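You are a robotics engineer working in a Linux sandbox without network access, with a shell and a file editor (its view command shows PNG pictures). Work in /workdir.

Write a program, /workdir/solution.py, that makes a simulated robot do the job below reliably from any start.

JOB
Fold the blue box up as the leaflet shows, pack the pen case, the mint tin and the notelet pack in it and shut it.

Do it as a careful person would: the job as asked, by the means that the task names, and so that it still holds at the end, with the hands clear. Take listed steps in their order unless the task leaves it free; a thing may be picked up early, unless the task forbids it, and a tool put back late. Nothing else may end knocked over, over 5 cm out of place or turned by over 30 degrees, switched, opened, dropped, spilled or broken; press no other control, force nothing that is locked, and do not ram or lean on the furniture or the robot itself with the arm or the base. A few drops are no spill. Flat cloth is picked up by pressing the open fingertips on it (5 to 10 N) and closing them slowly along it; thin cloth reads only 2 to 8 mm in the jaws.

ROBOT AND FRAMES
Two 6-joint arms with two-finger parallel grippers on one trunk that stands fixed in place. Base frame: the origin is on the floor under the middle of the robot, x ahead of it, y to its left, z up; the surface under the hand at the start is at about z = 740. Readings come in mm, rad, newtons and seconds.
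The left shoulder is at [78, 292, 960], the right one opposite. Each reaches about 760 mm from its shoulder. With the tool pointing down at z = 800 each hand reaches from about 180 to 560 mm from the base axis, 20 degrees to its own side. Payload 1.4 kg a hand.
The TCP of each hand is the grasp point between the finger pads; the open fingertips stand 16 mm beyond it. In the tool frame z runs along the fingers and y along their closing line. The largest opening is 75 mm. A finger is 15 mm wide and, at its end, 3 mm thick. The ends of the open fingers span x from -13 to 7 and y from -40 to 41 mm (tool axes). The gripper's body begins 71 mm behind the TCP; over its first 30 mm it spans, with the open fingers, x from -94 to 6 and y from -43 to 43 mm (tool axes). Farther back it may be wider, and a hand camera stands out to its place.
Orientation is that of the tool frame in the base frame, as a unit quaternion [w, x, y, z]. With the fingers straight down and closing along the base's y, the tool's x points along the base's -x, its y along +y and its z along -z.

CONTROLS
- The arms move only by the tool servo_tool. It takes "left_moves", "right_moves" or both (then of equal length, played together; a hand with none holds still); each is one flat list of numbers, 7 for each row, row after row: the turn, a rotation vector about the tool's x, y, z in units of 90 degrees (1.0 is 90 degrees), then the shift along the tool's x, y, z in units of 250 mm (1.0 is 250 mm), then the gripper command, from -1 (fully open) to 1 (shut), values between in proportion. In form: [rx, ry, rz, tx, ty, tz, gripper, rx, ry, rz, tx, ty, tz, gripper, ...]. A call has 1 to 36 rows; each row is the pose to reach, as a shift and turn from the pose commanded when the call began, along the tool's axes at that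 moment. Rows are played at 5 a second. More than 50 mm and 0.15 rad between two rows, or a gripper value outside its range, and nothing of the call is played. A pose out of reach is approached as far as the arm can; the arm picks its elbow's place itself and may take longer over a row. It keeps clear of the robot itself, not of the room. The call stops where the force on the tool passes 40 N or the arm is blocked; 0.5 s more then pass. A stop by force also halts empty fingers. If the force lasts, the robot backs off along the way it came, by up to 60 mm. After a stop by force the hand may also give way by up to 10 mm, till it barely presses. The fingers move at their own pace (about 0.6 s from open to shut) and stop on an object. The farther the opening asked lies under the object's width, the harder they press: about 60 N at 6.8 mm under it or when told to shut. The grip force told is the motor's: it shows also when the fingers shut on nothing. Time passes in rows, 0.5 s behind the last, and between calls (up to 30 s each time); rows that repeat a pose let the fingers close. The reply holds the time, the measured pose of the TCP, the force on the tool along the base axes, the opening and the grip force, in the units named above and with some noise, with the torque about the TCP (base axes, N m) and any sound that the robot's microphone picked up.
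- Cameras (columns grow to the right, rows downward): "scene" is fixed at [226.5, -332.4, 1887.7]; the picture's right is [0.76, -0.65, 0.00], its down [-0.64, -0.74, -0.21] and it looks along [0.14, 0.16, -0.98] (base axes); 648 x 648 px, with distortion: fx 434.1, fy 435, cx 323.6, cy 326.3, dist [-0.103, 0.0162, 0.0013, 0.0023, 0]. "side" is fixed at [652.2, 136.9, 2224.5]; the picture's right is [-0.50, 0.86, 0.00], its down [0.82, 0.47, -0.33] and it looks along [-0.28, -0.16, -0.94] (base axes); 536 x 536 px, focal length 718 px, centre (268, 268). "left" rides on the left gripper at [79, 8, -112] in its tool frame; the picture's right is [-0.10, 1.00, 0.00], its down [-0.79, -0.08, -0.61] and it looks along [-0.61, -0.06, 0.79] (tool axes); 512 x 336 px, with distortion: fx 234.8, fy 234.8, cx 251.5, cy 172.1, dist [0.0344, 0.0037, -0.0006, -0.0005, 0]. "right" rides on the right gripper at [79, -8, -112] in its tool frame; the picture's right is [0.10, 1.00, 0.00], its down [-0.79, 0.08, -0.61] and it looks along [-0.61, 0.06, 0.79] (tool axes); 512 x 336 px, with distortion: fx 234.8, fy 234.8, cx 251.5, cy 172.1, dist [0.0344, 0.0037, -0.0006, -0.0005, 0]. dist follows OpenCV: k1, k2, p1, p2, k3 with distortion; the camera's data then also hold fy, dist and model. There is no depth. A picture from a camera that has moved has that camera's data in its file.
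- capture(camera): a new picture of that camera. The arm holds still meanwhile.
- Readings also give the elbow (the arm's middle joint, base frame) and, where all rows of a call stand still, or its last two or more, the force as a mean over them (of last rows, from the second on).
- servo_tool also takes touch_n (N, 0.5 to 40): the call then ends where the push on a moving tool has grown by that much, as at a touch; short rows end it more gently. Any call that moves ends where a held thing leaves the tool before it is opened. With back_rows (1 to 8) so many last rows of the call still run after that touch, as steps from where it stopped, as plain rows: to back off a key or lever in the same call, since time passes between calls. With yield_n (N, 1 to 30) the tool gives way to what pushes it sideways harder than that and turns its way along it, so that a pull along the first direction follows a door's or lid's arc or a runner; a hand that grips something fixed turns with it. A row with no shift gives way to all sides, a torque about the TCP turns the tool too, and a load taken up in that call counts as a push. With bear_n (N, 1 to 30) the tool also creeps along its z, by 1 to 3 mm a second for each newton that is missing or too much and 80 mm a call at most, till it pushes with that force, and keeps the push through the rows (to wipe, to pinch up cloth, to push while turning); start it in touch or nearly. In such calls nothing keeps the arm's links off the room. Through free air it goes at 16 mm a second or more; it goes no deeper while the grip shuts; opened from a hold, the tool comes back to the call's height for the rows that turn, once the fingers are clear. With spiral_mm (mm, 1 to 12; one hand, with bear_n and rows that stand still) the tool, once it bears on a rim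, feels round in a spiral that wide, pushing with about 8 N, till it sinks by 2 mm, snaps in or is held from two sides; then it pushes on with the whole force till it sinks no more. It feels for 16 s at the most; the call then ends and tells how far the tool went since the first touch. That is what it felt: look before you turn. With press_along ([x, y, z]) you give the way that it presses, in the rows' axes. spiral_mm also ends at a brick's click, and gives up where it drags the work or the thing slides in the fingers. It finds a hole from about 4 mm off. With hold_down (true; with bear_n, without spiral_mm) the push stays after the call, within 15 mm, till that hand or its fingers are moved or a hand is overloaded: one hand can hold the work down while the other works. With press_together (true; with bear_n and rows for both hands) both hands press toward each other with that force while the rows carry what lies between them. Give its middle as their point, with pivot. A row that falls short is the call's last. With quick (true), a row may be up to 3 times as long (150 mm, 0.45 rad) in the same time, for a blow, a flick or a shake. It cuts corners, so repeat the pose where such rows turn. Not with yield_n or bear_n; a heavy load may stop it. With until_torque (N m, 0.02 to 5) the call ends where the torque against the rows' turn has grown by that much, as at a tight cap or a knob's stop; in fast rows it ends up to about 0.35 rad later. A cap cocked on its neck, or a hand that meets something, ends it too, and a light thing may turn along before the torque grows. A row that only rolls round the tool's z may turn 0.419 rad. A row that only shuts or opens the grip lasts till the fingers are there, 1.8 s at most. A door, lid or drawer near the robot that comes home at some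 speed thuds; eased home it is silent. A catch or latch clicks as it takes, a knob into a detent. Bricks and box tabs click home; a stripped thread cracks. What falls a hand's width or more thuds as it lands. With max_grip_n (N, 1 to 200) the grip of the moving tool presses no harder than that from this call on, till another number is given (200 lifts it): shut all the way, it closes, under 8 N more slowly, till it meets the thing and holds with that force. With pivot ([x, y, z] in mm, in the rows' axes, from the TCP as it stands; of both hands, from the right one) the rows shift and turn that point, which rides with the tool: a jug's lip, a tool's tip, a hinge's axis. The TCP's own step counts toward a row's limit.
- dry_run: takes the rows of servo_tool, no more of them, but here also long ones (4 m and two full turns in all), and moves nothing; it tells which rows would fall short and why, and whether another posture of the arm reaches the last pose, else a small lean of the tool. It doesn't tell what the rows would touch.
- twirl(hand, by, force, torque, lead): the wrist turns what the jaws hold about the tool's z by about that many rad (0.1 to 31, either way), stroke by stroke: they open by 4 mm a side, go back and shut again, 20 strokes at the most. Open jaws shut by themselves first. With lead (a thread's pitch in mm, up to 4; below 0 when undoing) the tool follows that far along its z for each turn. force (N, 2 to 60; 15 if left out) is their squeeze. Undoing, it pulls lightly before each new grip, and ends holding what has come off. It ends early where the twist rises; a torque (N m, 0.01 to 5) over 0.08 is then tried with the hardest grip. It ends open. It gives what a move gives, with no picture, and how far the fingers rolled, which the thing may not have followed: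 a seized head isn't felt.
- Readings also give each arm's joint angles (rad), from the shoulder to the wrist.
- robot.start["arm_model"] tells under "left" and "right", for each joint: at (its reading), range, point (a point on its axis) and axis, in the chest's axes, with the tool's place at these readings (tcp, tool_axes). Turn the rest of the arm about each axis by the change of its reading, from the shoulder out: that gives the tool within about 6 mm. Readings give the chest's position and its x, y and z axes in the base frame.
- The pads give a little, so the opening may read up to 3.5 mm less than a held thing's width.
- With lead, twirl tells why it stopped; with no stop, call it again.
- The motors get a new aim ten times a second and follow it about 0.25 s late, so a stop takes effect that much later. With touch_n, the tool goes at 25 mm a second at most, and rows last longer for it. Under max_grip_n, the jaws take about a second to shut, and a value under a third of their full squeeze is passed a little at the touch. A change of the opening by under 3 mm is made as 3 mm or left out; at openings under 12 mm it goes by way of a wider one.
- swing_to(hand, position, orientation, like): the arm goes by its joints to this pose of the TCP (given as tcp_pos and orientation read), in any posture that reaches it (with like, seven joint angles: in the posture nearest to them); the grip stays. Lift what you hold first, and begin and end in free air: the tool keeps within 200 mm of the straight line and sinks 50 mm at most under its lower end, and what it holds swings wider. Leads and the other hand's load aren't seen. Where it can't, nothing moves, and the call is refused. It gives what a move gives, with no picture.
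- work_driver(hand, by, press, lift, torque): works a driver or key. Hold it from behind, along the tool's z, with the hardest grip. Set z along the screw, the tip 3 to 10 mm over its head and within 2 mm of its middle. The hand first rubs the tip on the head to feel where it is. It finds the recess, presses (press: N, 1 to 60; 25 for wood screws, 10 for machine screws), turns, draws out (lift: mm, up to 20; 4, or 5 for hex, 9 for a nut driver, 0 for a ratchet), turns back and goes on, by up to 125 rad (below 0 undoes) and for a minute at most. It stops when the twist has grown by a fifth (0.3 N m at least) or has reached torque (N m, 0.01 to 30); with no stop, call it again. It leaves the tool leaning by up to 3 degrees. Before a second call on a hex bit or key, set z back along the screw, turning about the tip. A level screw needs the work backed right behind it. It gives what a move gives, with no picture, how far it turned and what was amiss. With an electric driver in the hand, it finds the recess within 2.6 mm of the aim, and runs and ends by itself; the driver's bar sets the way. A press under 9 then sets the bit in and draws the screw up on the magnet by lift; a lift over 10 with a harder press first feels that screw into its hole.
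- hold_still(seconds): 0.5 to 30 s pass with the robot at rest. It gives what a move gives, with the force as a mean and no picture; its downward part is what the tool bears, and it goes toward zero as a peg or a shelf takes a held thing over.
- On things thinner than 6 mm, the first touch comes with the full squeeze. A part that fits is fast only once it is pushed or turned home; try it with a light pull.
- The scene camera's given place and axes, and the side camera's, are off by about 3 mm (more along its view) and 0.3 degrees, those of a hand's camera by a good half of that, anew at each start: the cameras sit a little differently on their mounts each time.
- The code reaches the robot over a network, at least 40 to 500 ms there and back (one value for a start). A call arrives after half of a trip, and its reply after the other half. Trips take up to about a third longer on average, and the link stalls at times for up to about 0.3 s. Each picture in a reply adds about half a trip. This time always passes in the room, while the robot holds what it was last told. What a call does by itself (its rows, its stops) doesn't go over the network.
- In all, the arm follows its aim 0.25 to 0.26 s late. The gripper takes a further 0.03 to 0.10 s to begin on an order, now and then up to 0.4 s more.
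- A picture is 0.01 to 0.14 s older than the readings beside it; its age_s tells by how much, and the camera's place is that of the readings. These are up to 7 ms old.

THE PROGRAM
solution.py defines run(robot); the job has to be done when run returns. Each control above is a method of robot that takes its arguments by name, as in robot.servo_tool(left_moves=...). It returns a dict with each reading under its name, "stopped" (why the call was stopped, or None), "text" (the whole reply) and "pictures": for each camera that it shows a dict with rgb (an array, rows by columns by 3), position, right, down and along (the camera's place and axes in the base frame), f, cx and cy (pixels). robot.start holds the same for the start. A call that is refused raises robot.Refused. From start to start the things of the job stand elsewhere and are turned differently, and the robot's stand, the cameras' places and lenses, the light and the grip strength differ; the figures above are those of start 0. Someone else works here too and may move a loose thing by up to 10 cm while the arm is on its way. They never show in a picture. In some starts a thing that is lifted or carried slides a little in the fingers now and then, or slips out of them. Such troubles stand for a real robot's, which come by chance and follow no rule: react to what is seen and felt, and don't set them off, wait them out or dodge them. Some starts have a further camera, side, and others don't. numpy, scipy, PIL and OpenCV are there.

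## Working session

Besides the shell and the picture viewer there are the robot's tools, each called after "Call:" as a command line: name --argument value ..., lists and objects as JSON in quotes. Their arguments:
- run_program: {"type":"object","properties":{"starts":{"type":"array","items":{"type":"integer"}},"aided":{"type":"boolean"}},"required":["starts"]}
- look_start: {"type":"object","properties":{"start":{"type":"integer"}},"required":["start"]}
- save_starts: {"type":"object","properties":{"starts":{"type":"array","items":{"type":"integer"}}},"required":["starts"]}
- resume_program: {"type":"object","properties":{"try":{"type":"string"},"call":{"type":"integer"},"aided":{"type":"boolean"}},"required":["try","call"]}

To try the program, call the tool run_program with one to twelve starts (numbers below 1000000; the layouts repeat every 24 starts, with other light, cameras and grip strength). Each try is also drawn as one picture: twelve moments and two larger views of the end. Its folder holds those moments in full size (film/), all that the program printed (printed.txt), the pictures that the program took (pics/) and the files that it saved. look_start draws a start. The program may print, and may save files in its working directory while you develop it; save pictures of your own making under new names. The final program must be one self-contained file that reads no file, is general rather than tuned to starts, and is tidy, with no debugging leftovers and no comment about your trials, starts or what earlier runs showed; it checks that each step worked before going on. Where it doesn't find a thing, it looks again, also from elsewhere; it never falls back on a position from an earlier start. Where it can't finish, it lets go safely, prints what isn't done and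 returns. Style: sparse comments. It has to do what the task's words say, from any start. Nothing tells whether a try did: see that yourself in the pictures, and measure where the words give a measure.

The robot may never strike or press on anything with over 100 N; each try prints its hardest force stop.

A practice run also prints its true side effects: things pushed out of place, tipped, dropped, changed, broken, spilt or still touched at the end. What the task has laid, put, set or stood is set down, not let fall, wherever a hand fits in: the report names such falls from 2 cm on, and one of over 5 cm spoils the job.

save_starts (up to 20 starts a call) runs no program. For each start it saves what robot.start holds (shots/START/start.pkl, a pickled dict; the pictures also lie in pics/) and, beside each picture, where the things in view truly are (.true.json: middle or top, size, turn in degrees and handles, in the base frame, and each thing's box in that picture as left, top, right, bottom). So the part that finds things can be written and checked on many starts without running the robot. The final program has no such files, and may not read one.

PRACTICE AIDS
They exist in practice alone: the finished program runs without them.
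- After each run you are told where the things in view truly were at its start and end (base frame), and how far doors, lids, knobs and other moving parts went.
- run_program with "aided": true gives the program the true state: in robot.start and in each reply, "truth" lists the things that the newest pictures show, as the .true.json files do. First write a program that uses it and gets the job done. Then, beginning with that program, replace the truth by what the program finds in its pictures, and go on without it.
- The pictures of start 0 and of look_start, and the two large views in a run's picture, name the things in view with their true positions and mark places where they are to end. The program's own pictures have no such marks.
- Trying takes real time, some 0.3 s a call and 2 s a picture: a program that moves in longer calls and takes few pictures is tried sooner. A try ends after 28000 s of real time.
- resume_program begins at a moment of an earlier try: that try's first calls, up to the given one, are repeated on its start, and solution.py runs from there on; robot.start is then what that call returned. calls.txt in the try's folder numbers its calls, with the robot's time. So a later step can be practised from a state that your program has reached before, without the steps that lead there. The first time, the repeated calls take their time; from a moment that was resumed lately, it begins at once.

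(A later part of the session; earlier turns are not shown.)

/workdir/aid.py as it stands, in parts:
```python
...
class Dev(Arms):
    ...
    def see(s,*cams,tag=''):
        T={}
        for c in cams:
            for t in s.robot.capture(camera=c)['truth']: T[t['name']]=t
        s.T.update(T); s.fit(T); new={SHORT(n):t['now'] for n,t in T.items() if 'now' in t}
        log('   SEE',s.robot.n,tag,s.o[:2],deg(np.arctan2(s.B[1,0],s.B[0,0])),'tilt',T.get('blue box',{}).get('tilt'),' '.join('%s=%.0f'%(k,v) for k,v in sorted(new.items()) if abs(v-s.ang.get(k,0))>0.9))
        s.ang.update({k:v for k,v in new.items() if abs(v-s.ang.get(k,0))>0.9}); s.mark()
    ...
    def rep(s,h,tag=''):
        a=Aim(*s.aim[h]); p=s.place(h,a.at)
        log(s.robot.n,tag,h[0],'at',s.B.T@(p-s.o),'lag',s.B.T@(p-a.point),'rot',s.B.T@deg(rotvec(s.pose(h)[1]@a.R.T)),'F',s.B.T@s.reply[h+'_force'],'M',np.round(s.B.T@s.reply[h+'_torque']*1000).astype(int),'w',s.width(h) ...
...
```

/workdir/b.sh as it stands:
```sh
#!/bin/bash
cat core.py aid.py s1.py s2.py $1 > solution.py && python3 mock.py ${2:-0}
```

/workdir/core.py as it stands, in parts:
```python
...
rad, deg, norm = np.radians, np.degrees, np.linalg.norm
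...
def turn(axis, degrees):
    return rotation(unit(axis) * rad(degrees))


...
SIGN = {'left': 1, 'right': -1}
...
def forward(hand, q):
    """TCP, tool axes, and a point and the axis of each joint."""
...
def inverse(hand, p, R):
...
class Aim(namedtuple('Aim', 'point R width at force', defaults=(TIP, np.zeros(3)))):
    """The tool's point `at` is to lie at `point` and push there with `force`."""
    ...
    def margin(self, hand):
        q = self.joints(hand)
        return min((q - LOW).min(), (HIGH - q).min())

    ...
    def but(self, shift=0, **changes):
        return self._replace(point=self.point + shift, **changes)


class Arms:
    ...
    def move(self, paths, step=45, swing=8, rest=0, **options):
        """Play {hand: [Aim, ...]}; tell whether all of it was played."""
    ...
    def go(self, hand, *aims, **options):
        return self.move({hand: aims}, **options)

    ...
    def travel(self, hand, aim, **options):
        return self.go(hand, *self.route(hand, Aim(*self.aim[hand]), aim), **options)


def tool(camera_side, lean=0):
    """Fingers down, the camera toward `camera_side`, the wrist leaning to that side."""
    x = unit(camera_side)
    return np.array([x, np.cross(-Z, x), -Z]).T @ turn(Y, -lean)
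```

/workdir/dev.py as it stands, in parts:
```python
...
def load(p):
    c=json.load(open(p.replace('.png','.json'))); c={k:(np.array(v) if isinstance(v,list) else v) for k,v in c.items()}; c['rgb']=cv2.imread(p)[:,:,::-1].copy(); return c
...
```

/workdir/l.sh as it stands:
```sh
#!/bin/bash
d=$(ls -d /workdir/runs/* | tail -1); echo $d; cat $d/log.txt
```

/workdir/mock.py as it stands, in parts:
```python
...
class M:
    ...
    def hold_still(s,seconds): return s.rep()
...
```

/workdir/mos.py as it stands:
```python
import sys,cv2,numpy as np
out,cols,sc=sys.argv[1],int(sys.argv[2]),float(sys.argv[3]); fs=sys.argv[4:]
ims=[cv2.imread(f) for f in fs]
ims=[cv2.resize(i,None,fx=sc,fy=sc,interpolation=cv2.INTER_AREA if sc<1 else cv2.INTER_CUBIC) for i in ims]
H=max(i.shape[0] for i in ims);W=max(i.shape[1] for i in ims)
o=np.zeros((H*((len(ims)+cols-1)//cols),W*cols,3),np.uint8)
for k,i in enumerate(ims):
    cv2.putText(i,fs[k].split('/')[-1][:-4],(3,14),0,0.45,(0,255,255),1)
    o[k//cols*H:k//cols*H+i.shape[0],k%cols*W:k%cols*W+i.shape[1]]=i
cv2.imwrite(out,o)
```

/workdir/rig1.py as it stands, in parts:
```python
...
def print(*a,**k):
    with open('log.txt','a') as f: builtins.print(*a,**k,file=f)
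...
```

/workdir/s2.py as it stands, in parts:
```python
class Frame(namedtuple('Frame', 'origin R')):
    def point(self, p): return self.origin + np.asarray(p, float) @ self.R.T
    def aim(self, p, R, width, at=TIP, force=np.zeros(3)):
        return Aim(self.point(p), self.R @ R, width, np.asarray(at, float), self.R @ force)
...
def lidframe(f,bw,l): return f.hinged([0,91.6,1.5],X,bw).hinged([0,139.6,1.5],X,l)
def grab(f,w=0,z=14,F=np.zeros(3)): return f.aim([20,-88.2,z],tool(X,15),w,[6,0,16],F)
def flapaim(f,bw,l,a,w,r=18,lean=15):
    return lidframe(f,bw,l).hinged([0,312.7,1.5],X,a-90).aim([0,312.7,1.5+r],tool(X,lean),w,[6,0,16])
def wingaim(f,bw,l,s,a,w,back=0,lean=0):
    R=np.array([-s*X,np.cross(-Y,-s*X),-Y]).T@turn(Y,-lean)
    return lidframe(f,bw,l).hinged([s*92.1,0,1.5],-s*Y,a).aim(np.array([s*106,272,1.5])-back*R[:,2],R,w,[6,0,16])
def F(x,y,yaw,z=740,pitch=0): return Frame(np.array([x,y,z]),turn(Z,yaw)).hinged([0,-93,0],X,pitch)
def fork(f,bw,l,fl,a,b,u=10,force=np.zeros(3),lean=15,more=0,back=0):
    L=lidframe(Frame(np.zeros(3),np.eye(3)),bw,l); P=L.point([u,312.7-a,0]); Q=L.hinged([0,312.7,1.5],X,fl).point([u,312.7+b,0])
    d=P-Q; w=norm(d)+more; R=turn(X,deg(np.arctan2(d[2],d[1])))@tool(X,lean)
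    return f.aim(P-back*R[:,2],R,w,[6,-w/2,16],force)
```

Call:
resume_program --try "036_start0" --call 449 --aided true

```text
start 0: the program ran to its end; ended at 990 s after 52 calls; force stops 0; side effects: none; picture: runs/038_start0/film.png
truly, at the start (base frame, mm): blue box middle [401.0, -12.0, 741.0], turned 161.0 degrees; pen case middle [265.0, -463.0, 750.0], turned 86.0 degrees; blue box inside top [400.0, -13.0, 743.0], turned 161.0 degrees; mint tin middle [258.0, 321.0, 750.0], turned -10.0 degrees; notelet pack middle [460.0, 296.0, 749.0], turned -165.0 degrees; blue box right front ear middle [324.0, 138.0, 741.0], turned to -0.0 degrees (shut 90.0, open 0.0); blue box wall top middle [447.0, 124.0, 741.0], turned to -0.0 degrees (shut 90.0, open 0.0); blue box inner wall middle [455.0, 149.0, 741.0], turned to 0.0 degrees (shut 90.0, open 0.0); blue box front wall middle [438.0, 98.0, 741.0], turned to -0.0 degrees (shut 90.0, open 0.0); blue box right side middle [287.0, 27.0, 741.0], turned to 0.0 degrees (shut 90.0, open 0.0); blue box right back ear middle [250.0, -83.0, 741.0], turned to 0.0 degrees (shut 90.0, open 0.0); blue box back wall middle [364.0, -122.0, 741.0], turned to -0.0 degrees (shut 90.0, open 0.0); blue box right lid wing middle [223.0, -194.0, 741.0], turned to 0.0 degrees (shut 90.0, open 0.0); blue box left front ear middle [553.0, 61.0, 741.0], turned to -0.0 degrees (shut 90.0, open 0.0); blue box lid middle [329.0, -226.0, 741.0], turned to 0.0 degrees (shut 90.0, open 0.0); blue box left side middle [515.0, -50.0, 741.0], turned to 0.0 degrees (shut 90.0, open 0.0)
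truly, at the end (base frame, mm): blue box middle [426.0, 103.0, 741.0], turned -176.0 degrees; pen case middle [265.0, -463.0, 750.0], turned 86.0 degrees; blue box inside top [426.0, 101.0, 743.0], turned -176.0 degrees; mint tin middle [258.0, 321.0, 750.0], turned -10.0 degrees; notelet pack middle [460.0, 296.0, 749.0], turned -165.0 degrees; blue box lid middle [438.0, -60.0, 854.0], turned to 19.2 degrees (shut 90.0, open 0.0); blue box back wall middle [434.0, -6.0, 759.0], turned to 45.1 degrees (shut 90.0, open 0.0); blue box left lid wing middle [535.0, -38.0, 864.0], turned to 71.2 degrees (shut 90.0, open 0.0); blue box wall top middle [419.0, 191.0, 790.0], turned to 87.5 degrees (shut 90.0, open 0.0); blue box right lid wing middle [338.0, -53.0, 864.0], turned to 67.0 degrees (shut 90.0, open 0.0); blue box left back ear middle [502.0, 18.0, 766.0], turned to 85.8 degrees (shut 90.0, open 0.0); blue box lid flap middle [440.0, -84.0, 946.0], turned to 69.5 degrees (shut 90.0, open 0.0); blue box right back ear middle [363.0, 8.0, 766.0], turned to 87.1 degrees (shut 90.0, open 0.0); blue box inner wall middle [420.0, 187.0, 766.0], turned to 91.6 degrees (shut 90.0, open 0.0); blue box front wall middle [419.0, 194.0, 766.0], turned to 89.4 degrees (shut 90.0, open 0.0); blue box right side middle [329.0, 95.0, 766.0], turned to 89.1 degrees (shut 90.0, open 0.0)
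truly, parts that move: blue box right front ear turns from 90 (shut) to 0 (open) degrees: -0 at the start, -0 to 89.8 on the way, 89.6 at the end; blue box wall top turns from 90 (shut) to 0 (open) degrees: -0 at the start, -0 to 89.1 on the way, 87.5 at the end; blue box inner wall turns from 90 (shut) to 0 (open) degrees: 0 at the start, 0 to 91.9 on the way, 91.6 at the end; blue box front wall turns from 90 (shut) to 0 (open) degrees: -0 at the start, -0 to 90.5 on the way, 89.4 at the end; blue box right side turns from 90 (shut) to 0 (open) degrees: 0 at the start, 0 to 89.2 on the way, 89.1 at the end; blue box right back ear turns from 90 (shut) to 0 (open) degrees: 0 at the start, 0 to 92.6 on the way, 87.1 at the end; blue box back wall turns from 90 (shut) to 0 (open) degrees: -0 at the start, -0 to 90.7 on the way, 45.1 at the end; blue box right lid wing turns from 90 (shut) to 0 (open) degrees: 0 at the start, 0 to 71.3 on the way, 67 at the end
```

```bash
cd /workdir && ./l.sh; d=$(ls -d runs/* | tail -1); python3 mos.py v/a.png 4 0.75 $(ls $d/pics/*_left.png | tail -11)
```

```text
/workdir/runs/038_start0
452  r at [ 28.2  38.9 156. ] lag [ 1.6 -8.4  1.5] rot [-1.9  0.   1.3] F [3.4 3.4 1.6] M [  2 -60  70] w 0.0 0.5
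   SEE 454  [391.6   8.6] 178.2 tilt 0 BW=90 L=28
455  l at [ 18.4 -94.6  43.1] lag [-1.6 -1.6  1.1] rot [-0.4  0.2  0. ] F [-0.4 -0.5  1.6] M [-119  -24  -10] w 18.9 0.4
   SEE 458  [392.2   9.8] 178.2 tilt 0 RBE=90
459 45 r at [  8.8   6.  136.1] lag [-1.8 -5.4  3. ] rot [-1.6  0.3  0.5] F [2.3 5.2 4.2] M [-19 -41  80] w 0.0 0.1
   SEE 462  [400.4  14.4] -177.9 tilt 0 L=42 RLW=70
463 60 r at [ -4.2  -0.8 134.1] lag [-22.8  -0.2  26.8] rot [-3.   4.1 -1.3] F [ 5.6 10.6 12.8] M [ -3 -80  60] w 0.0 0.1
   SEE 466  [420.   27.2] -167.4 tilt 0 RBE=93 RLW=68 WT=88
467  l at [-14.  -55.1 104.8] lag [  6.  -12.   -6.3] rot [-3.5 -1.8 -0.5] F [-3.8  0.2  2.2] M [157 -76 -80] w 50.6 0.1
   SEE 470  [428.  41.] -172.4 tilt 0 LF=120 RBE=90
   SEE 474  [428.4  39.4] -172.7 tilt 0 LF=118 RLW=67
475  r at [-0.8 83.9 33.2] lag [ -0.8 -12.1   3.2] rot [-1.6  0.3  1.1] F [-0.4  0.6  1.6] M [ 84 -51  30] w 0.0 0.1
476  l at [-15.5 -15.2 129. ] lag [ 4.5 30.  22.6] rot [ 5.9  1.1 -3.5] F [0.2 0.5 0.4] M [0 0 0] w 33.3 0.1
476  r at [ 6.8 65.1 39.8] lag [  6.8 -29.9   9.8] rot [-4.8 -0.2  3.3] F [ 1.6  0.7 -1. ] M [  1  10 -20] w 0.0 0.1
   SEE 479  [426. 102.] -175.7 tilt 0 BW=47 L=19 RBE=87
480  l at [-4.3 23.6 75.8] lag [10.5 16.9  4.2] rot [ 1.5 -0.6 -2.9] F [ 4.4 -0.   2. ] M [-69  15  80] w 33.3 0.1
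   SEE 483  [426.  102.2] -175.8 tilt 0 
484  l at [-5.5 -3.3 58.1] lag [  9.2  -9.9 -11. ] rot [-1.8 -1.6 -0.2] F [ 1.8 -1.6  0.5] M [ 38 -23  10] w 33.3 0.0
   SEE 487  [426.  102.6] -175.6 tilt 0 BW=45
488  l at [ 10.9 -20.2  21.8] lag [ 25.  -15.9 -29.2] rot [-3.2 -5.5 -0.1] F [ 3.2 -2.5  0.7] M [ 40  -3 -50] w 4.5 0.0
   SEE 492  [426.  102.6] -175.6 tilt 0 
   SEE 497  [426.1 102.6] -175.6 tilt 0 LF=70
   SEE 501  [426.1 102.6] -175.6 tilt 0 
```

View /workdir/v/a.png

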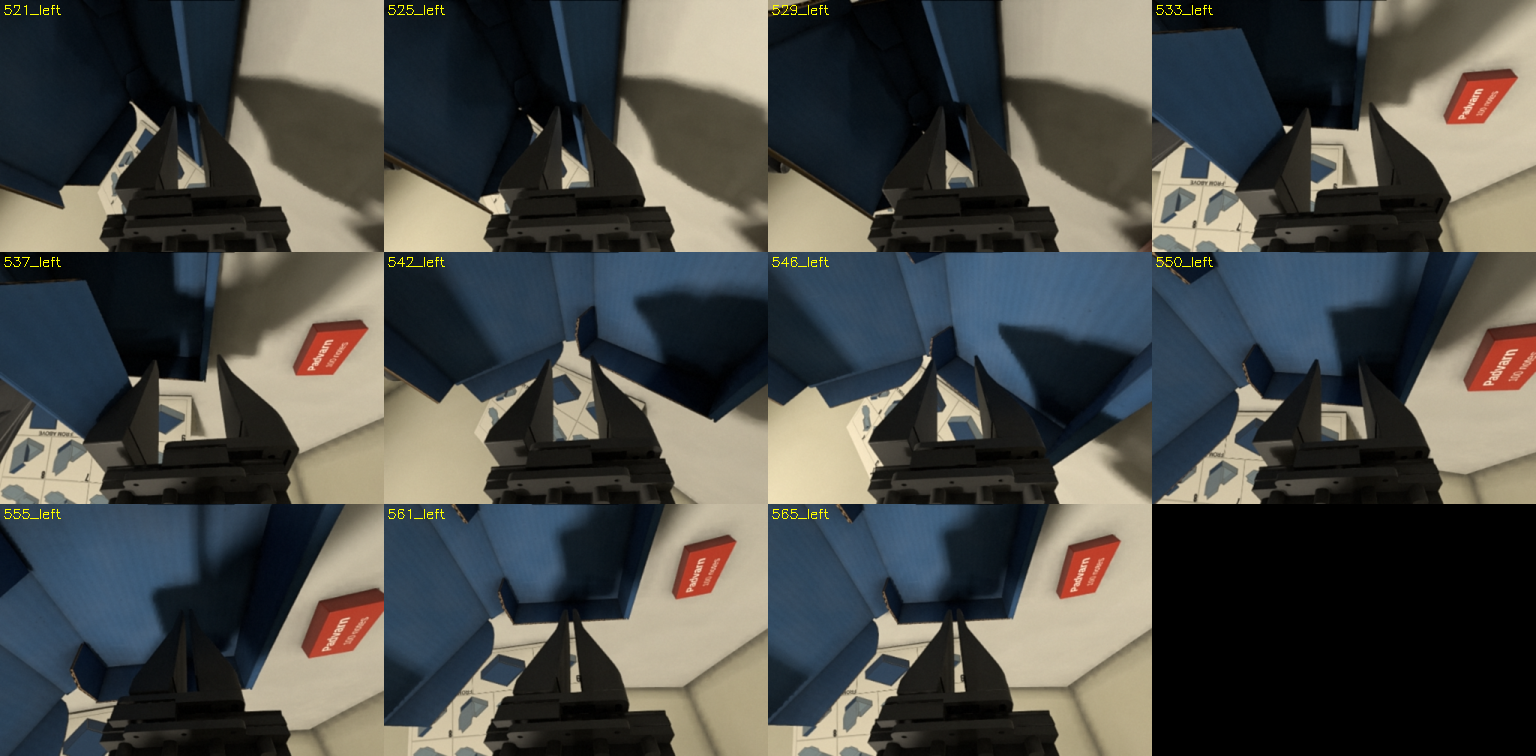

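```bash
cd /workdir; sed -n 40,80p fitcol.py; cat e6.py; python3 - <<'EOF'
import pickle
O=pickle.load(open('runs/013_start12/dry.pkl','rb')); print(len(O))
for o in O[:3]: print(o[3] if len(str(o[3]))<300 else type(o[3]), o[4][:700]); print()
EOF
```

```text
    return db,dp.reshape(len(dp),-1)
y=np.zeros(4+S.shape[0]*4);db,dp=dist(y)
for n,d,k in(('body',db,B[0]),('pair',dp,Q[0])): print(n,np.percentile(d.min(1)[k==1],[0,10,50,90,100]),np.percentile(d.min(1)[k==0],[0,3,10]))
MG=5
def f(y):
    db,dp=dist(y);r=np.r_[db.min(1),dp.min(1)]-MG;k=np.r_[B[0],Q[0]]
    return np.r_[np.where(k==1,r,np.minimum(r,0))/2,y/5]
y=least_squares(f,y,max_nfev=14,loss='soft_l1').x;db,dp=dist(y)
for n,d,k in(('body',db,B[0]),('pair',dp,Q[0])): print(n,np.percentile(d.min(1)[k==1],[0,10,50,90,100]),np.percentile(d.min(1)[k==0],[0,3,10]))
print(y[:4]);print([tuple(int(round(v)) for v in r) for r in np.c_[L,S[:,1:]+y[4:].reshape(-1,4)]])
import re
def run(robot):
    g=Rig(robot); rng=np.random.default_rng(3); out=[]
    g.frame([0,0],0)
    g.move(left=g.at([400,170,220],[0,0,-1],[-1,.4,0],75),right=g.at([400,-170,220],[0,0,-1],[-1,-.4,0],75))
    def path(h,p):
        for k in range(300):
            hd=np.arctan2(p[1]-300*SIGN[h],p[0]-60)
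            R=rz(hd)@rotv([rng.uniform(-1,1),rng.uniform(-1.2,.5),0])@rz(rng.uniform(-2,2))@DOWN
            p0,R0=g.raw[h]; lv=logR(R0.T@R)
            P=[(p0+(p-p0)*t,R0@rotv(lv*min(1,t*1.5))) for t in np.r_[np.linspace(0,.5,9)[1:],np.linspace(.5,1,29)[1:]]]
            if min(margin(h,*x) for x in P)>0.06: return P
    for k in range(520):
        if k<170:
            h=('left','right')[k%2]; P={h:path(h,np.array([rng.uniform(170,260),SIGN[h]*rng.uniform(-100,600),rng.uniform(720,800)]))}
        else:
            c=np.array([rng.uniform(350,520),rng.uniform(-120,120),rng.uniform(790,900)])
            P={h:path(h,c+rng.normal(0,1,3)*[45,25,25]-[0,SIGN[h]*10,0]) for h in SIGN}
        if any(v is None for v in P.values()): continue
        w={h:float(rng.choice([0,75])) for h in P}; a={}
        for h in P:
            p0,R0=g.raw[h]; a[h+'_moves']=[float(x) for p,R in P[h] for x in np.r_[logR(R0.T@R)/(np.pi/2),R0.T@(p-p0)/250,1-w[h]/37.5]]
        if k==345: g.move(left=g.cmd['left']+(0,),right=g.cmd['right']+(0,))
        r=robot.dry_run(**a); out.append((P,w,dict(g.w),dict(g.raw),r['text']))
    pickle.dump(out,open('dry.pkl','wb'))
520
<class 'dict'> left hand would fall short: row 31, 32, 33, 34, 35, 36 (row 31: the arm would meet the robot's body; short by 7.0 mm and 0.0 rad; no clear posture reaches the last pose from here)

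<class 'dict'> every row is in reach

<class 'dict'> every row is in reach
```

```bash
cd /workdir && cat > fit2.py <<'EOF'
exec(open('core.py').read())
import pickle,re
np.set_printoptions(precision=0,suppress=True,linewidth=200)
O=pickle.load(open('runs/013_start12/dry.pkl','rb'))
def sd(c):
    d=np.stack([c[...,0]-160,abs(c[...,1])-435,np.maximum(c[...,2]-862,820-c[...,2])],-1)
    return norm(np.maximum(d,0),axis=-1)+np.minimum(d.max(-1),0)
rows=[]
for P,w,w0,raw,txt in O:
    if len(P)>1: continue
    m=re.findall(r'row (\d+): ([^;]*); short by ([\d.]+)',txt)
    if not m or 'body' not in m[0][1]: continue
    h=list(P)[0]; k=int(m[0][0]); 
    if k<10: continue
    p,R=P[h][k-1]; p=(p+P[h][k-2][0])/2; q=inverse(h,p,R); _,_,J,A=forward(h,q)
    pts=[p+R@[79,8*SIGN[h],-112],J[4],J[3],p+R@[-44,0,-120]]
    body=min(sd(p+R@[x,y,-85]) for x in(-90,0) for y in(-43,43))
    rows.append(np.r_[sd(np.array(pts)),body,sd(p),p,deg(q[3:])])
rows=np.array(rows); o=np.argsort((rows[:,:6]-[35,60,50,45,20,50]).argmin(1),kind='stable'); print(rows[o])
EOF
python3 fit2.py | head -70
```

```text
[[  5. 115. 180. ...  27. 108.  75.]
 [ 20. 109. 160. ... -13.  58.  18.]
 [ 28. 123. 191. ...  53. 144.  95.]
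 ...
 [ 91. 124. 191. ...  57. 102.  -3.]
 [ 56. 113. 115. ... -45.  40.  -2.]
 [118. 141. 185. ...  68.  58. -44.]]
```

```bash
cd /workdir && sed -i 's/^rows=np.array(rows);.*/rows=np.array(rows); o=np.argsort((rows[:,:6]-[35,60,50,45,20,50]).argmin(1),kind="stable"); print(rows[o][::3,:6].T)/' fit2.py && python3 fit2.py; cat fing.py | head -30
```

```text
[[  5.   5.   5.  10.  20.   5.  14.   4.  32.  10.   5.  16.   9.   4.  24.   7.  13.   9.  74.   9.  71.  83. 102.  73.  82. 137.  43.  70. 174. 131. 164.  40.  70.  56.]
 [115. 105. 128. 139. 134.  99. 143. 135. 105. 129. 104. 147.  59.  80. 154. 109.  53. 135.  28.  24.  22.  45.  32.  44. 101.  92.  89.  61.  88. 130. 130. 143. 142. 113.]
 [180. 166. 188. 198. 195. 160. 188. 194. 165. 160. 174. 151. 115. 154. 203. 155. 125. 152. 100.  92.  96.  90. 106. 118. 165. 153. 135. 119. 160. 187. 166. 183. 207. 115.]
 [ 93.  86. 110. 130. 102.  98. 128. 122.  84. 121.  95. 123.  45.  68. 143.  92.  43. 128.  28.  43.  38.  46.  33.  25.  72.  67.  63.  70.  58.  97. 100. 117. 115.  97.]
 [ 32.  29.  65.  83.  38.  63.  75.  75.  31.  83.  52.  63.  21.  26.  97.  50.  10.  84.  17.  18.  38.  13.  29.  15.  21.   5.  12.  19.   3.  31.  35.  47.  45.  28.]
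 [ 80. 113. 108.  94.  59. 100.  89. 128.  48. 110. 121.  82. 113. 100.  94.  88.  81.  99. 108.  98. 132. 122. 115. 110. 112. 131.  98.  72. 132.  67.  85.  43.  62.  51.]]
from rig1 import *; from dev import *; from builtins import print
import re
t=open('runs/010_start9/log.txt').read().split('outer')[0]
g=Rig.__new__(Rig);g.frame([0,0],0)
ims=[]
st=start(9);c0=st['pictures']['right'];p0,R0=fk('right',np.delete(st['arm_model']['right']['at'],2))[:2]
for v,n,x in zip(t.split('view')[1:],('004','006','009'),([-1,0,0.3],[-1,0,-1],[0,0,-1])):
    a=np.array(re.findall(r'-?\d+\.\d*',v),float);pl=a[:3];pr=a[12:15]
    Rl=g.at([0,0,0],tilt([0,-1],80),x,40)[1];Rr=g.at([0,0,0],tilt([0,1],25),[0,1,0],75)[1]
    c=load(f'runs/010_start9/pics/{n}_right.png');c['position']=pr+Rr@R0.T@(c0['position']-p0)
    for k in('right','down','along'):c[k]=Rr@R0.T@c0[k]
    S=4
    if n=='004':
        sy=np.sign((c['position']-pl)@Rl[:,1]);im=rect(c,pl+Rl@[-110,24*sy,-90],Rl[:,0]/S,Rl[:,2]/S,140*S,115*S);o=-110
    elif n=='009': im=rect(c,pl+Rl@[-5,-70,-90],Rl[:,1]/S,Rl[:,2]/S,140*S,115*S);o=-70
    else: continue
    im=(255*(im/255.)**.6).astype(np.uint8)[:,:,::-1].copy()
    for k in range(0,140,10): cv2.line(im,(k*S,0),(k*S,460),(0,0,200),1) if (k+o)%20==0 else 0;cv2.putText(im,str(k+o),(k*S-10,12),0,.35,(0,255,255))
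    for k in range(10,115,20): cv2.line(im,(0,k*S),(560,k*S),(0,0,200),1);cv2.putText(im,str(k-90),(0,k*S),0,.35,(0,255,255))
    ims.append(im)
cv2.imwrite('v/a.png',np.hstack(ims))
```

```bash
cd /workdir && cat >> s2.py <<'EOF'
BULK = np.array([(79, 0, -112, 32), (-44, 0, -166, 48), (-44, 0, -120, 46), (-60, 0, -36, 25), (0, 0, 0, 20)]
                + [(x, y, -85, 22) for x in (-90, 0) for y in (-43, 43)])
def shelf_gap(aim):
    c = aim.point + (BULK[:, :3] - aim.at) @ aim.R.T
    d = np.c_[c[:, 0] - 160, abs(c[:, 1]) - 435, abs(c[:, 2] - 841) - 21]
    return (norm(np.maximum(d, 0), axis=1) - BULK[:, 3]).min()
EOF
cat > q1.py <<'EOF'
exec(open('core.py').read()); exec(open('s2.py').read())
import itertools
def best(name,fn,*grids):
    r=[]
    for c in itertools.product(*grids):
        A=fn(*c); r.append((round(min(min(a.margin(h)*57,shelf_gap(a)) for h,a in A)),c))
    r.sort(reverse=True); print(name,r[:10])
XS=(380,420,460,500); YS=(-60,0,60,120,180); YA=(120,135,150,165,180,195)
for ln in(-15,-28):
 for ss in((1,),(-1,),(1,-1)):
  best(('wing',ss,ln),lambda x,y,a:[('left',grab(F(x,y,a)))]+[('right',wingaim(F(x,y,a),42,7,s,t,0,b,ln)) for t,b in((0,75),(0,0),(50,0),(100,0),(150,0),(88,70)) for s in ss],XS,YS,YA)
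for e in(0,15):
  best(('flap',e),lambda x,y,a:[('left',grab(F(x,y,a)))]+[('right',flapaim(F(x,y,a),*t,0,r)) for t,r in(((42,7,0),60),((e,0,149),12),((25,5,88),55))],XS,YS,YA)
EOF
python3 q1.py
```

```text
('wing', (1,), -15) [(17, (460, 180, 165)), (16, (500, 180, 150)), (16, (500, 180, 135)), (16, (500, 180, 120)), (16, (500, 120, 150)), (16, (500, 120, 135)), (16, (500, 120, 120)), (16, (500, 60, 150)), (16, (500, 60, 135)), (16, (460, 180, 150))]
('wing', (-1,), -15) [(42, (460, 180, 135)), (42, (460, 120, 135)), (41, (380, 180, 150)), (40, (500, 180, 135)), (40, (420, 180, 135)), (38, (420, 180, 150)), (38, (420, 120, 135)), (36, (500, 120, 135)), (36, (460, 60, 135)), (36, (420, 120, 150))]
('wing', (1, -1), -15) [(16, (500, 180, 150)), (16, (500, 180, 135)), (16, (500, 180, 120)), (16, (500, 120, 150)), (16, (500, 120, 135)), (16, (500, 120, 120)), (16, (500, 60, 150)), (16, (500, 60, 135)), (16, (460, 180, 150)), (16, (460, 120, 150))]
('wing', (1,), -28) [(17, (500, 180, 165)), (12, (500, 120, 165)), (5, (500, 60, 165)), (2, (420, 180, 180)), (-4, (460, 180, 180)), (-5, (500, 180, 150)), (-5, (500, 180, 135)), (-5, (500, 120, 150)), (-5, (500, 120, 135)), (-5, (500, 120, 120))]
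('wing', (-1,), -28) [(27, (460, 60, 120)), (27, (420, 0, 120)), (27, (380, 120, 135)), (27, (380, 60, 135)), (26, (460, 120, 120)), (26, (420, 120, 135)), (26, (420, 60, 135)), (26, (380, 180, 135)), (24, (460, 60, 135)), (24, (420, 180, 120))]
('wing', (1, -1), -28) [(-5, (500, 180, 135)), (-5, (500, 120, 135)), (-5, (500, 120, 120)), (-5, (500, 60, 135)), (-5, (500, 60, 120)), (-5, (500, 0, 135)), (-5, (460, 180, 150)), (-5, (460, 180, 135)), (-5, (460, 120, 150)), (-5, (460, 120, 135))]
('flap', 0) [(31, (420, -60, 165)), (29, (460, -60, 165)), (27, (380, 0, 180)), (27, (380, -60, 165)), (26, (500, -60, 165)), (26, (420, 0, 180)), (25, (380, 60, 180)), (24, (460, 0, 180)), (24, (420, 60, 180)), (24, (380, 120, 195))]
('flap', 15) [(16, (380, 0, 180)), (15, (420, 0, 180)), (15, (380, -60, 180)), (14, (420, -60, 180)), (14, (380, 60, 195)), (13, (460, 0, 180)), (12, (460, -60, 180)), (12, (380, -60, 165)), (10, (420, 60, 195)), (9, (500, 0, 180))]
```

```bash
cd /workdir && sed -i 's/np.array(\[s\*106,272,1.5\])/np.array([s*110,278,1.5])/' s2.py && cat > e29.py <<'EOF'
def run(robot):
    g=Dev(robot,resume=('036_start0',413)); h='left'; mock='p' in vars(robot)
    f=F(450,125,147); g.go(h,grab(f,F=-6*Z)); g.see(h)
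    bw,l=42,7
    if not mock: f=Frame(g.o,g.B)
    for s in(1,-1):
        W=lambda a,w,b=0:wingaim(f,bw,l,s,a,w,0,-18).but(lidframe(f,bw,l).R@Y*b)
        g.travel('right',W(0,40,88),max_grip_n=30); g.go('right',W(0,40),W(0,0),rest=2,step=25); g.rep('right'); g.see('right')
        g.go('right',*[W(a,0) for a in np.linspace(0,153,7)]); g.robot.hold_still(seconds=8); g.rep('right'); g.see('right')
        g.go('right',W(120,0),W(88,0),W(88,24),rest=2); g.go('right',W(88,24,88),step=25); g.see('right')
    f=F(400,10,178); g.move({h:[grab(f)],'right':[wingaim(f,bw,l,-1,40,44,95,8)]},step=20,swing=4); g.go(h,grab(f,F=-6*Z)); g.see(h)
    if not mock: f=Frame(g.o,g.B)
    g.travel('right',flapaim(f,bw,l,0,50,65)); g.go('right',flapaim(f,bw,l,0,50,12),flapaim(f,bw,l,0,0,12),rest=2,step=25); g.rep('right'); g.see('right')
    g.go('right',*[flapaim(f,b,l,a,0,12) for b,l,a in((45,l,50),(30,-2,100),(18,-7,151))],step=20); g.robot.hold_still(seconds=8); g.rep('right'); g.see('right','side')
    g.go('right',flapaim(f,25,0,110,0,12),flapaim(f,30,3,87,0,12),flapaim(f,30,3,87,24,12),rest=2,step=20); g.go('right',flapaim(f,30,3,87,24,58)); g.see('right','side')
    g.go('right',flapaim(f,30,3,30,24,70),flapaim(f,30,3,0,24,70)); g.see('right','side','scene')
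EOF
./b.sh e29.py
```

```text
mock ok 22
```

Call:
resume_program --try "036_start0" --call 413 --aided true

```text
start 0: the program ran to its end; ended at 930 s after 38 calls; force stops 0; side effects: welcome front is still touched; welcome inner is still touched; picture: runs/039_start0/film.png
truly, at the start (base frame, mm): blue box middle [401.0, -12.0, 741.0], turned 161.0 degrees; pen case middle [265.0, -463.0, 750.0], turned 86.0 degrees; blue box inside top [400.0, -13.0, 743.0], turned 161.0 degrees; mint tin middle [258.0, 321.0, 750.0], turned -10.0 degrees; notelet pack middle [460.0, 296.0, 749.0], turned -165.0 degrees; blue box right front ear middle [324.0, 138.0, 741.0], turned to -0.0 degrees (shut 90.0, open 0.0); blue box wall top middle [447.0, 124.0, 741.0], turned to -0.0 degrees (shut 90.0, open 0.0); blue box inner wall middle [455.0, 149.0, 741.0], turned to 0.0 degrees (shut 90.0, open 0.0); blue box front wall middle [438.0, 98.0, 741.0], turned to -0.0 degrees (shut 90.0, open 0.0); blue box right side middle [287.0, 27.0, 741.0], turned to 0.0 degrees (shut 90.0, open 0.0); blue box right back ear middle [250.0, -83.0, 741.0], turned to 0.0 degrees (shut 90.0, open 0.0); blue box back wall middle [364.0, -122.0, 741.0], turned to -0.0 degrees (shut 90.0, open 0.0); blue box right lid wing middle [223.0, -194.0, 741.0], turned to 0.0 degrees (shut 90.0, open 0.0); blue box left front ear middle [553.0, 61.0, 741.0], turned to -0.0 degrees (shut 90.0, open 0.0); blue box lid middle [329.0, -226.0, 741.0], turned to 0.0 degrees (shut 90.0, open 0.0); blue box left side middle [515.0, -50.0, 741.0], turned to 0.0 degrees (shut 90.0, open 0.0)
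truly, at the end (base frame, mm): blue box middle [403.0, 15.0, 741.0], turned 178.0 degrees; pen case middle [265.0, -463.0, 750.0], turned 86.0 degrees; blue box inside top [403.0, 13.0, 743.0], turned 178.0 degrees; mint tin middle [258.0, 321.0, 750.0], turned -10.0 degrees; notelet pack middle [460.0, 296.0, 749.0], turned -165.0 degrees; blue box inner wall middle [406.0, 100.0, 766.0], turned to 91.8 degrees (shut 90.0, open 0.0); blue box front wall middle [406.0, 106.0, 766.0], turned to 90.0 degrees (shut 90.0, open 0.0); blue box wall top middle [406.0, 103.0, 790.0], turned to 88.8 degrees (shut 90.0, open 0.0); blue box right front ear middle [339.0, 106.0, 766.0], turned to 89.6 degrees (shut 90.0, open 0.0); blue box lid flap middle [392.0, -269.0, 854.0], turned to 86.2 degrees (shut 90.0, open 0.0); blue box right side middle [306.0, 18.0, 766.0], turned to 89.2 degrees (shut 90.0, open 0.0); blue box left side middle [499.0, 11.0, 766.0], turned to 91.2 degrees (shut 90.0, open 0.0); blue box lid middle [394.0, -199.0, 797.0], turned to 6.3 degrees (shut 90.0, open 0.0); blue box right back ear middle [329.0, -72.0, 766.0], turned to 87.2 degrees (shut 90.0, open 0.0); blue box left lid wing middle [487.0, -197.0, 815.0], turned to 89.1 degrees (shut 90.0, open 0.0); blue box right lid wing middle [302.0, -190.0, 815.0], turned to 89.1 degrees (shut 90.0, open 0.0)
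truly, parts that move: blue box right front ear turns from 90 (shut) to 0 (open) degrees: -0 at the start, -0 to 89.7 on the way, 89.6 at the end; blue box wall top turns from 90 (shut) to 0 (open) degrees: -0 at the start, -0 to 88.9 on the way, 88.8 at the end; blue box inner wall turns from 90 (shut) to 0 (open) degrees: 0 at the start, 0 to 91.9 on the way, 91.8 at the end; blue box front wall turns from 90 (shut) to 0 (open) degrees: -0 at the start, -0 to 90.2 on the way, 90 at the end; blue box right side turns from 90 (shut) to 0 (open) degrees: 0 at the start, 0 to 89.2 on the way, 89.2 at the end; blue box right back ear turns from 90 (shut) to 0 (open) degrees: 0 at the start, 0 to 87.3 on the way, 87.2 at the end; blue box back wall turns from 90 (shut) to 0 (open) degrees: -0 at the start, -0 to 90.5 on the way, 9.9 at the end; blue box right lid wing turns from 90 (shut) to 0 (open) degrees: 0 at the start, -0.1 to 150.2 on the way, 89.1 at the end
```

```bash
cd /workdir && ./l.sh
```

```text
/workdir/runs/039_start0
   SEE 415  [446.6 120. ] 146.6 tilt 0 BW=41
417  r at [112.7 214.4 136.4] lag [ 2.7 -3.7 -1.7] rot [-0.5 -0.3  0.1] F [-1.   2.2  0.4] M [ -3 -50 -20] w 2.2 31.0
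   SEE 418  [447.6 120.4] 146.4 tilt 0 BW=43
420  r at [ 74.9 208.1 140.7] lag [-1.4 -4.9 -2.7] rot [-0.8  1.1  1.2] F [-0.9 -2.5  1.2] M [-10 413 -20] w 2.2 31.0
   SEE 421  [447.2 121. ] 145.9 tilt 0 L=8 LF=-3 RLW=150
   SEE 424  [447.2 121. ] 145.9 tilt 0 L=7 LF=-1 RLW=89
426  r at [-111.   213.3  134.8] lag [ 1.7 -4.7 -3.3] rot [-0.5 -0.2  0.1] F [0.8 1.7 0.5] M [17 11 60] w 2.2 31.6
   SEE 427  [447.2 121. ] 145.9 tilt 0 
429  r at [-78.1 208.  138.3] lag [ 0.6 -4.2 -5.1] rot [-0.5 -1.6 -1.6] F [-0.1  1.4 -0.7] M [  32 -244 -300] w 2.2 31.5
   SEE 430  [448.  121.2] 146.2 tilt 0 LF=-11 LLW=150
   SEE 433  [448. 121.] 146.0 tilt 0 LF=-1 LLW=89
   SEE 436  [402.8  14.1] 177.6 tilt 0 
438  r at [ -3.8 244.3 169.7] lag [-3.8 -4.4 -3.6] rot [-0.8  0.1  0.2] F [-1.6  0.8  1.3] M [ -9 -30   0] w 2.2 30.9
   SEE 439  [402.8  14.1] 177.6 tilt 0 
  !! 440 ['the right forearm leant on something, up to 6 N']
441  r at [ -4.  292.6  61.9] lag [-4.  -3.2  8.8] rot [ 0.3 -0.6  0.9] F [3.2 6.2 4.3] M [-32  39 110] w 2.2 31.0
   SEE 443  [403.   14.6] 178.0 tilt 0 BW=10 LF=145 LS=92
  !! 444 ['the right forearm leant on something, up to 4 N']
   SEE 447  [402.7  14.6] 177.9 tilt 0 LF=86
   SEE 451  [402.7  14.6] 177.9 tilt 0 
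```

```bash
cd /workdir && cat > e30.py <<'EOF'
def run(robot):
    g=Dev(robot,resume=('039_start0',451)); h='left'; r='right'; mock='p' in vars(robot)
    f=Frame(g.o,g.B)
    def S(f,bw,l,t,v=297,w=75,p=0,u=10):
        L=lidframe(f,bw,l); return Aim(L.point([u,v,0]),f.R@turn(-X,t)@tool(X,15),w,np.array([6,-w/2,16]),L.R@Z*p)
    g.go(r,S(f,30,7,35,365,0),S(f,10,4,45,345,0),S(f,12,4,60,305,0),S(f,38,7,58,297,0),step=25)
    f=F(400,0,178)
    g.move({h:[grab(f,F=-4*Z)],r:[S(f,60,10,55,290,0)]},step=20); g.see(h)
    f=Frame(g.o,g.B) if not mock else f
    g.go(r,S(f,80,12,50,280,0,1),S(f,90,15,45,270,0,2),S(f,90,32,45,260,0,2),step=20); g.rep(r); g.see(r,'side')
    f=Frame(g.o,g.B) if not mock else f
    def B(v,z,t,w,F=np.zeros(3)): return f.aim([15,v,z],turn(X,t)@tool(X,15),w,[6,w/2,16],F)
    g.go(h,B(-93,14,0,10),B(-93,14,0,18,Y),B(-93,14,0,18,Y),B(-93,40,10,20,Y),B(-93,42,50,20,Y),step=10); g.rep(h); g.see(r,h,'side')
    for l in(45,60):
        g.go(r,S(f,90,l,40,260-(l-30)/4,0,2),step=12); g.rep(r,l); g.see(r,h,'side')
    f=Frame(g.o,g.B) if not mock else f
    g.go(h,B(-135,50,50,30),B(-150,120,40,70),fork(f,90,52,50,25,36,u=-20),fork(f,90,66,60,25,32,u=-20,force=-2*Z),step=15); g.rep(h); g.see(r,h,'side')
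    g.go(r,S(f,90,45,40,250,0)); g.see(r,h,'side')
    f=Frame(g.o,g.B) if not mock else f
    K=lambda v,z,F=0:f.aim([-20,v,z],turn(-X,45)@tool(X,15),0,[6,0,16],-F*Y)
    g.go(r,K(125,110),K(115,30),K(96,30,1),step=20); g.rep(r)
    g.move({h:[fork(f,90,68,108,25,27,u=-20,force=4*Y)],r:[K(95,30,3)]},step=5,swing=4,rest=2); g.rep(h); g.rep(r); g.see(r,h,'side')
    g.go(h,fork(f,90,82,105,25,27,u=-20,force=4*Y-3*Z),step=5); g.rep(h); g.see(r,h,'side')
    g.move({h:[fork(f,90,83,60,25,10,u=-20,force=-4*Z)],r:[K(95,30,1)]},step=5,swing=4); g.rep(h); g.see(r,h,'side')
    g.go(h,fork(f,90,90,0,15,-10,u=-20,force=-12*Z),step=5); g.rep(h); g.robot.hold_still(seconds=8); g.see(r,h,'side')
    g.go(h,fork(f,90,90,0,15,-10,u=-20),fork(f,90,90,0,15,-10,u=-20,back=80),step=15); g.go(r,K(130,60)); g.see(r,h,'side'); g.robot.hold_still(seconds=20); g.see(r,h,'side')
EOF
./b.sh e30.py
```

```text
mock ok 17
```

Call:
resume_program --try "039_start0" --call 451 --aided true

```text
start 0: the program ran to its end; ended at 1003 s after 53 calls; force stops 0; side effects: none; picture: runs/040_start0/film.png
truly, at the start (base frame, mm): blue box middle [401.0, -12.0, 741.0], turned 161.0 degrees; pen case middle [265.0, -463.0, 750.0], turned 86.0 degrees; blue box inside top [400.0, -13.0, 743.0], turned 161.0 degrees; mint tin middle [258.0, 321.0, 750.0], turned -10.0 degrees; notelet pack middle [460.0, 296.0, 749.0], turned -165.0 degrees; blue box right front ear middle [324.0, 138.0, 741.0], turned to -0.0 degrees (shut 90.0, open 0.0); blue box wall top middle [447.0, 124.0, 741.0], turned to -0.0 degrees (shut 90.0, open 0.0); blue box inner wall middle [455.0, 149.0, 741.0], turned to 0.0 degrees (shut 90.0, open 0.0); blue box front wall middle [438.0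, 98.0, 741.0], turned to -0.0 degrees (shut 90.0, open 0.0); blue box right side middle [287.0, 27.0, 741.0], turned to 0.0 degrees (shut 90.0, open 0.0); blue box right back ear middle [250.0, -83.0, 741.0], turned to 0.0 degrees (shut 90.0, open 0.0); blue box back wall middle [364.0, -122.0, 741.0], turned to -0.0 degrees (shut 90.0, open 0.0); blue box right lid wing middle [223.0, -194.0, 741.0], turned to 0.0 degrees (shut 90.0, open 0.0); blue box left front ear middle [553.0, 61.0, 741.0], turned to -0.0 degrees (shut 90.0, open 0.0); blue box lid middle [329.0, -226.0, 741.0], turned to 0.0 degrees (shut 90.0, open 0.0); blue box left side middle [515.0, -50.0, 741.0], turned to 0.0 degrees (shut 90.0, open 0.0)
truly, at the end (base frame, mm): blue box middle [401.0, 18.0, 741.0], turned 180.0 degrees; pen case middle [265.0, -463.0, 750.0], turned 86.0 degrees; blue box inside top [400.0, 16.0, 743.0], turned 180.0 degrees; mint tin middle [258.0, 321.0, 750.0], turned -10.0 degrees; notelet pack middle [460.0, 296.0, 749.0], turned -165.0 degrees; blue box back wall middle [400.0, -75.0, 766.0], turned to 87.3 degrees (shut 90.0, open 0.0); blue box wall top middle [401.0, 106.0, 790.0], turned to 87.7 degrees (shut 90.0, open 0.0); blue box lid flap middle [401.0, 98.0, 770.0], turned to 87.1 degrees (shut 90.0, open 0.0); blue box lid middle [400.0, 11.0, 790.0], turned to 92.4 degrees (shut 90.0, open 0.0); blue box inner wall middle [401.0, 103.0, 766.0], turned to 91.4 degrees (shut 90.0, open 0.0); blue box front wall middle [401.0, 110.0, 766.0], turned to 89.4 degrees (shut 90.0, open 0.0); blue box left lid wing middle [493.0, 13.0, 771.0], turned to 89.0 degrees (shut 90.0, open 0.0); blue box left side middle [497.0, 17.0, 766.0], turned to 90.9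 degrees (shut 90.0, open 0.0); blue box right lid wing middle [308.0, 14.0, 771.0], turned to 89.1 degrees (shut 90.0, open 0.0); blue box right side middle [304.0, 18.0, 766.0], turned to 89.5 degrees (shut 90.0, open 0.0); box leaflet middle [767.0, -48.0, 873.0], turned -77.0 degrees
truly, parts that move: blue box right front ear turns from 90 (shut) to 0 (open) degrees: -0 at the start, -0 to 89.9 on the way, 89.6 at the end; blue box wall top turns from 90 (shut) to 0 (open) degrees: -0 at the start, -0 to 88.9 on the way, 87.7 at the end; blue box inner wall turns from 90 (shut) to 0 (open) degrees: 0 at the start, 0 to 91.9 on the way, 91.4 at the end; blue box front wall turns from 90 (shut) to 0 (open) degrees: -0 at the start, -0 to 90.4 on the way, 89.4 at the end; blue box right side turns from 90 (shut) to 0 (open) degrees: 0 at the start, 0 to 89.5 on the way, 89.5 at the end; blue box right back ear turns from 90 (shut) to 0 (open) degrees: 0 at the start, 0 to 90 on the way, 89.4 at the end; blue box back wall turns from 90 (shut) to 0 (open) degrees: -0 at the start, -0 to 90.5 on the way, 87.3 at the end; blue box right lid wing turns from 90 (shut) to 0 (open) degrees: 0 at the start, -0.1 to 150.2 on the way, 89.1 at the end
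```

```bash
cd /workdir && ./l.sh; d=$(ls -d runs/* | tail -1); python3 mos.py v/a.png 4 0.65 $(ls $d/pics/*_left.png | tail -8)
```

```text
/workdir/runs/040_start0
   SEE 454  [403.3   9.1] 178.2 tilt 0 L=11
455  r at [ 10.5  21.2 155.4] lag [ 0.5 -7.9  3. ] rot [-1.7  0.5  1.1] F [0.6 2.  2.7] M [  1 -40  70] w 0.0 27.3
   SEE 457  [403.4   9. ] 178.3 tilt 0 BW=90 L=32
458  l at [ 14.7 -93.6  43.3] lag [-0.3 -0.6  1.3] rot [-0.6  0.2 -0.3] F [-0.9 -0.5  1.2] M [-120  -14   30] w 18.9 0.1
   SEE 461  [404.    9.6] 178.0 tilt 0 RBE=90
462 45 r at [ 11.2   1.6 134.9] lag [ 0.7 -9.2  1.8] rot [-1.7  0.2  1. ] F [1.7 2.6 0.7] M [-51  18   0] w 0.0 27.1
   SEE 465  [404.    9.4] 178.0 tilt 0 L=45
466 60 r at [ 10.8 -12.  108.8] lag [ 0.2 -7.1  1.5] rot [-1.1 -0.   0.6] F [-2.1  0.2  1.8] M [ 32 -49  80] w 0.0 27.8
   SEE 469  [404.    8.6] 178.0 tilt 0 L=59
470  l at [-19.2 -43.1 106.1] lag [ 0.8 -0.  -5. ] rot [-0.8 -0.5  0.1] F [-4.8  1.8  0.4] M [-48 -52  40] w 50.6 0.4
   SEE 473  [403.8   9.8] 178.2 tilt 0 L=67
   SEE 477  [403.8   9.8] 178.2 tilt 0 
478  r at [-20.9  87.9  30.5] lag [-0.9 -8.1  0.5] rot [-1.1 -0.   0.5] F [1.3 1.1 1.7] M [-10 -10  90] w 0.0 27.3
479  l at [-19.4 -36.5 113.9] lag [0.6 8.6 7.5] rot [ 1.1  0.1 -0.9] F [-1.8  0.3  1.7] M [-148  -65   40] w 33.0 0.6
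479  r at [-20.7  85.4  30.2] lag [-0.7 -9.6  0.2] rot [-1.2  0.1  0.7] F [0.  1.8 1.3] M [0 0 0] w 0.0 27.5
   SEE 482  [404.4  16.2] 178.3 tilt 0 BW=88 L=65 LBE=90 LF=124
483  l at [-17.9 -42.8  71. ] lag [ 1.8  5.5 -0.6] rot [-0.5  0.2 -0.9] F [-1.6 -0.8  2. ] M [ -9 -30 -30] w 33.3 1.7
   SEE 486  [404.1  16.3] 178.1 tilt 0 L=82
487  l at [-14.7 -54.2  61.1] lag [ 5.1 -5.5 -8. ] rot [-0.8 -0.9 -0.1] F [ 0.1 -0.4 -0.4] M [110  14  10] w 33.0 0.3
   SEE 490  [401.1  18.8] 179.4 tilt 0 BW=90 L=85 LF=94
491  l at [-13.  -71.5  41.7] lag [ 11.2 -14.4  -9.3] rot [-2.5 -2.7 -0. ] F [ 4.1 -4.4  9.6] M [ 50  -9 -20] w 4.8 0.2
   SEE 495  [399.6  17.6] 179.7 tilt 0 BW=89 L=93 LF=87
   SEE 500  [400.6  17.6] 179.7 tilt 0 BW=87 L=92
   SEE 504  [400.6  17.6] 179.7 tilt 0 
```

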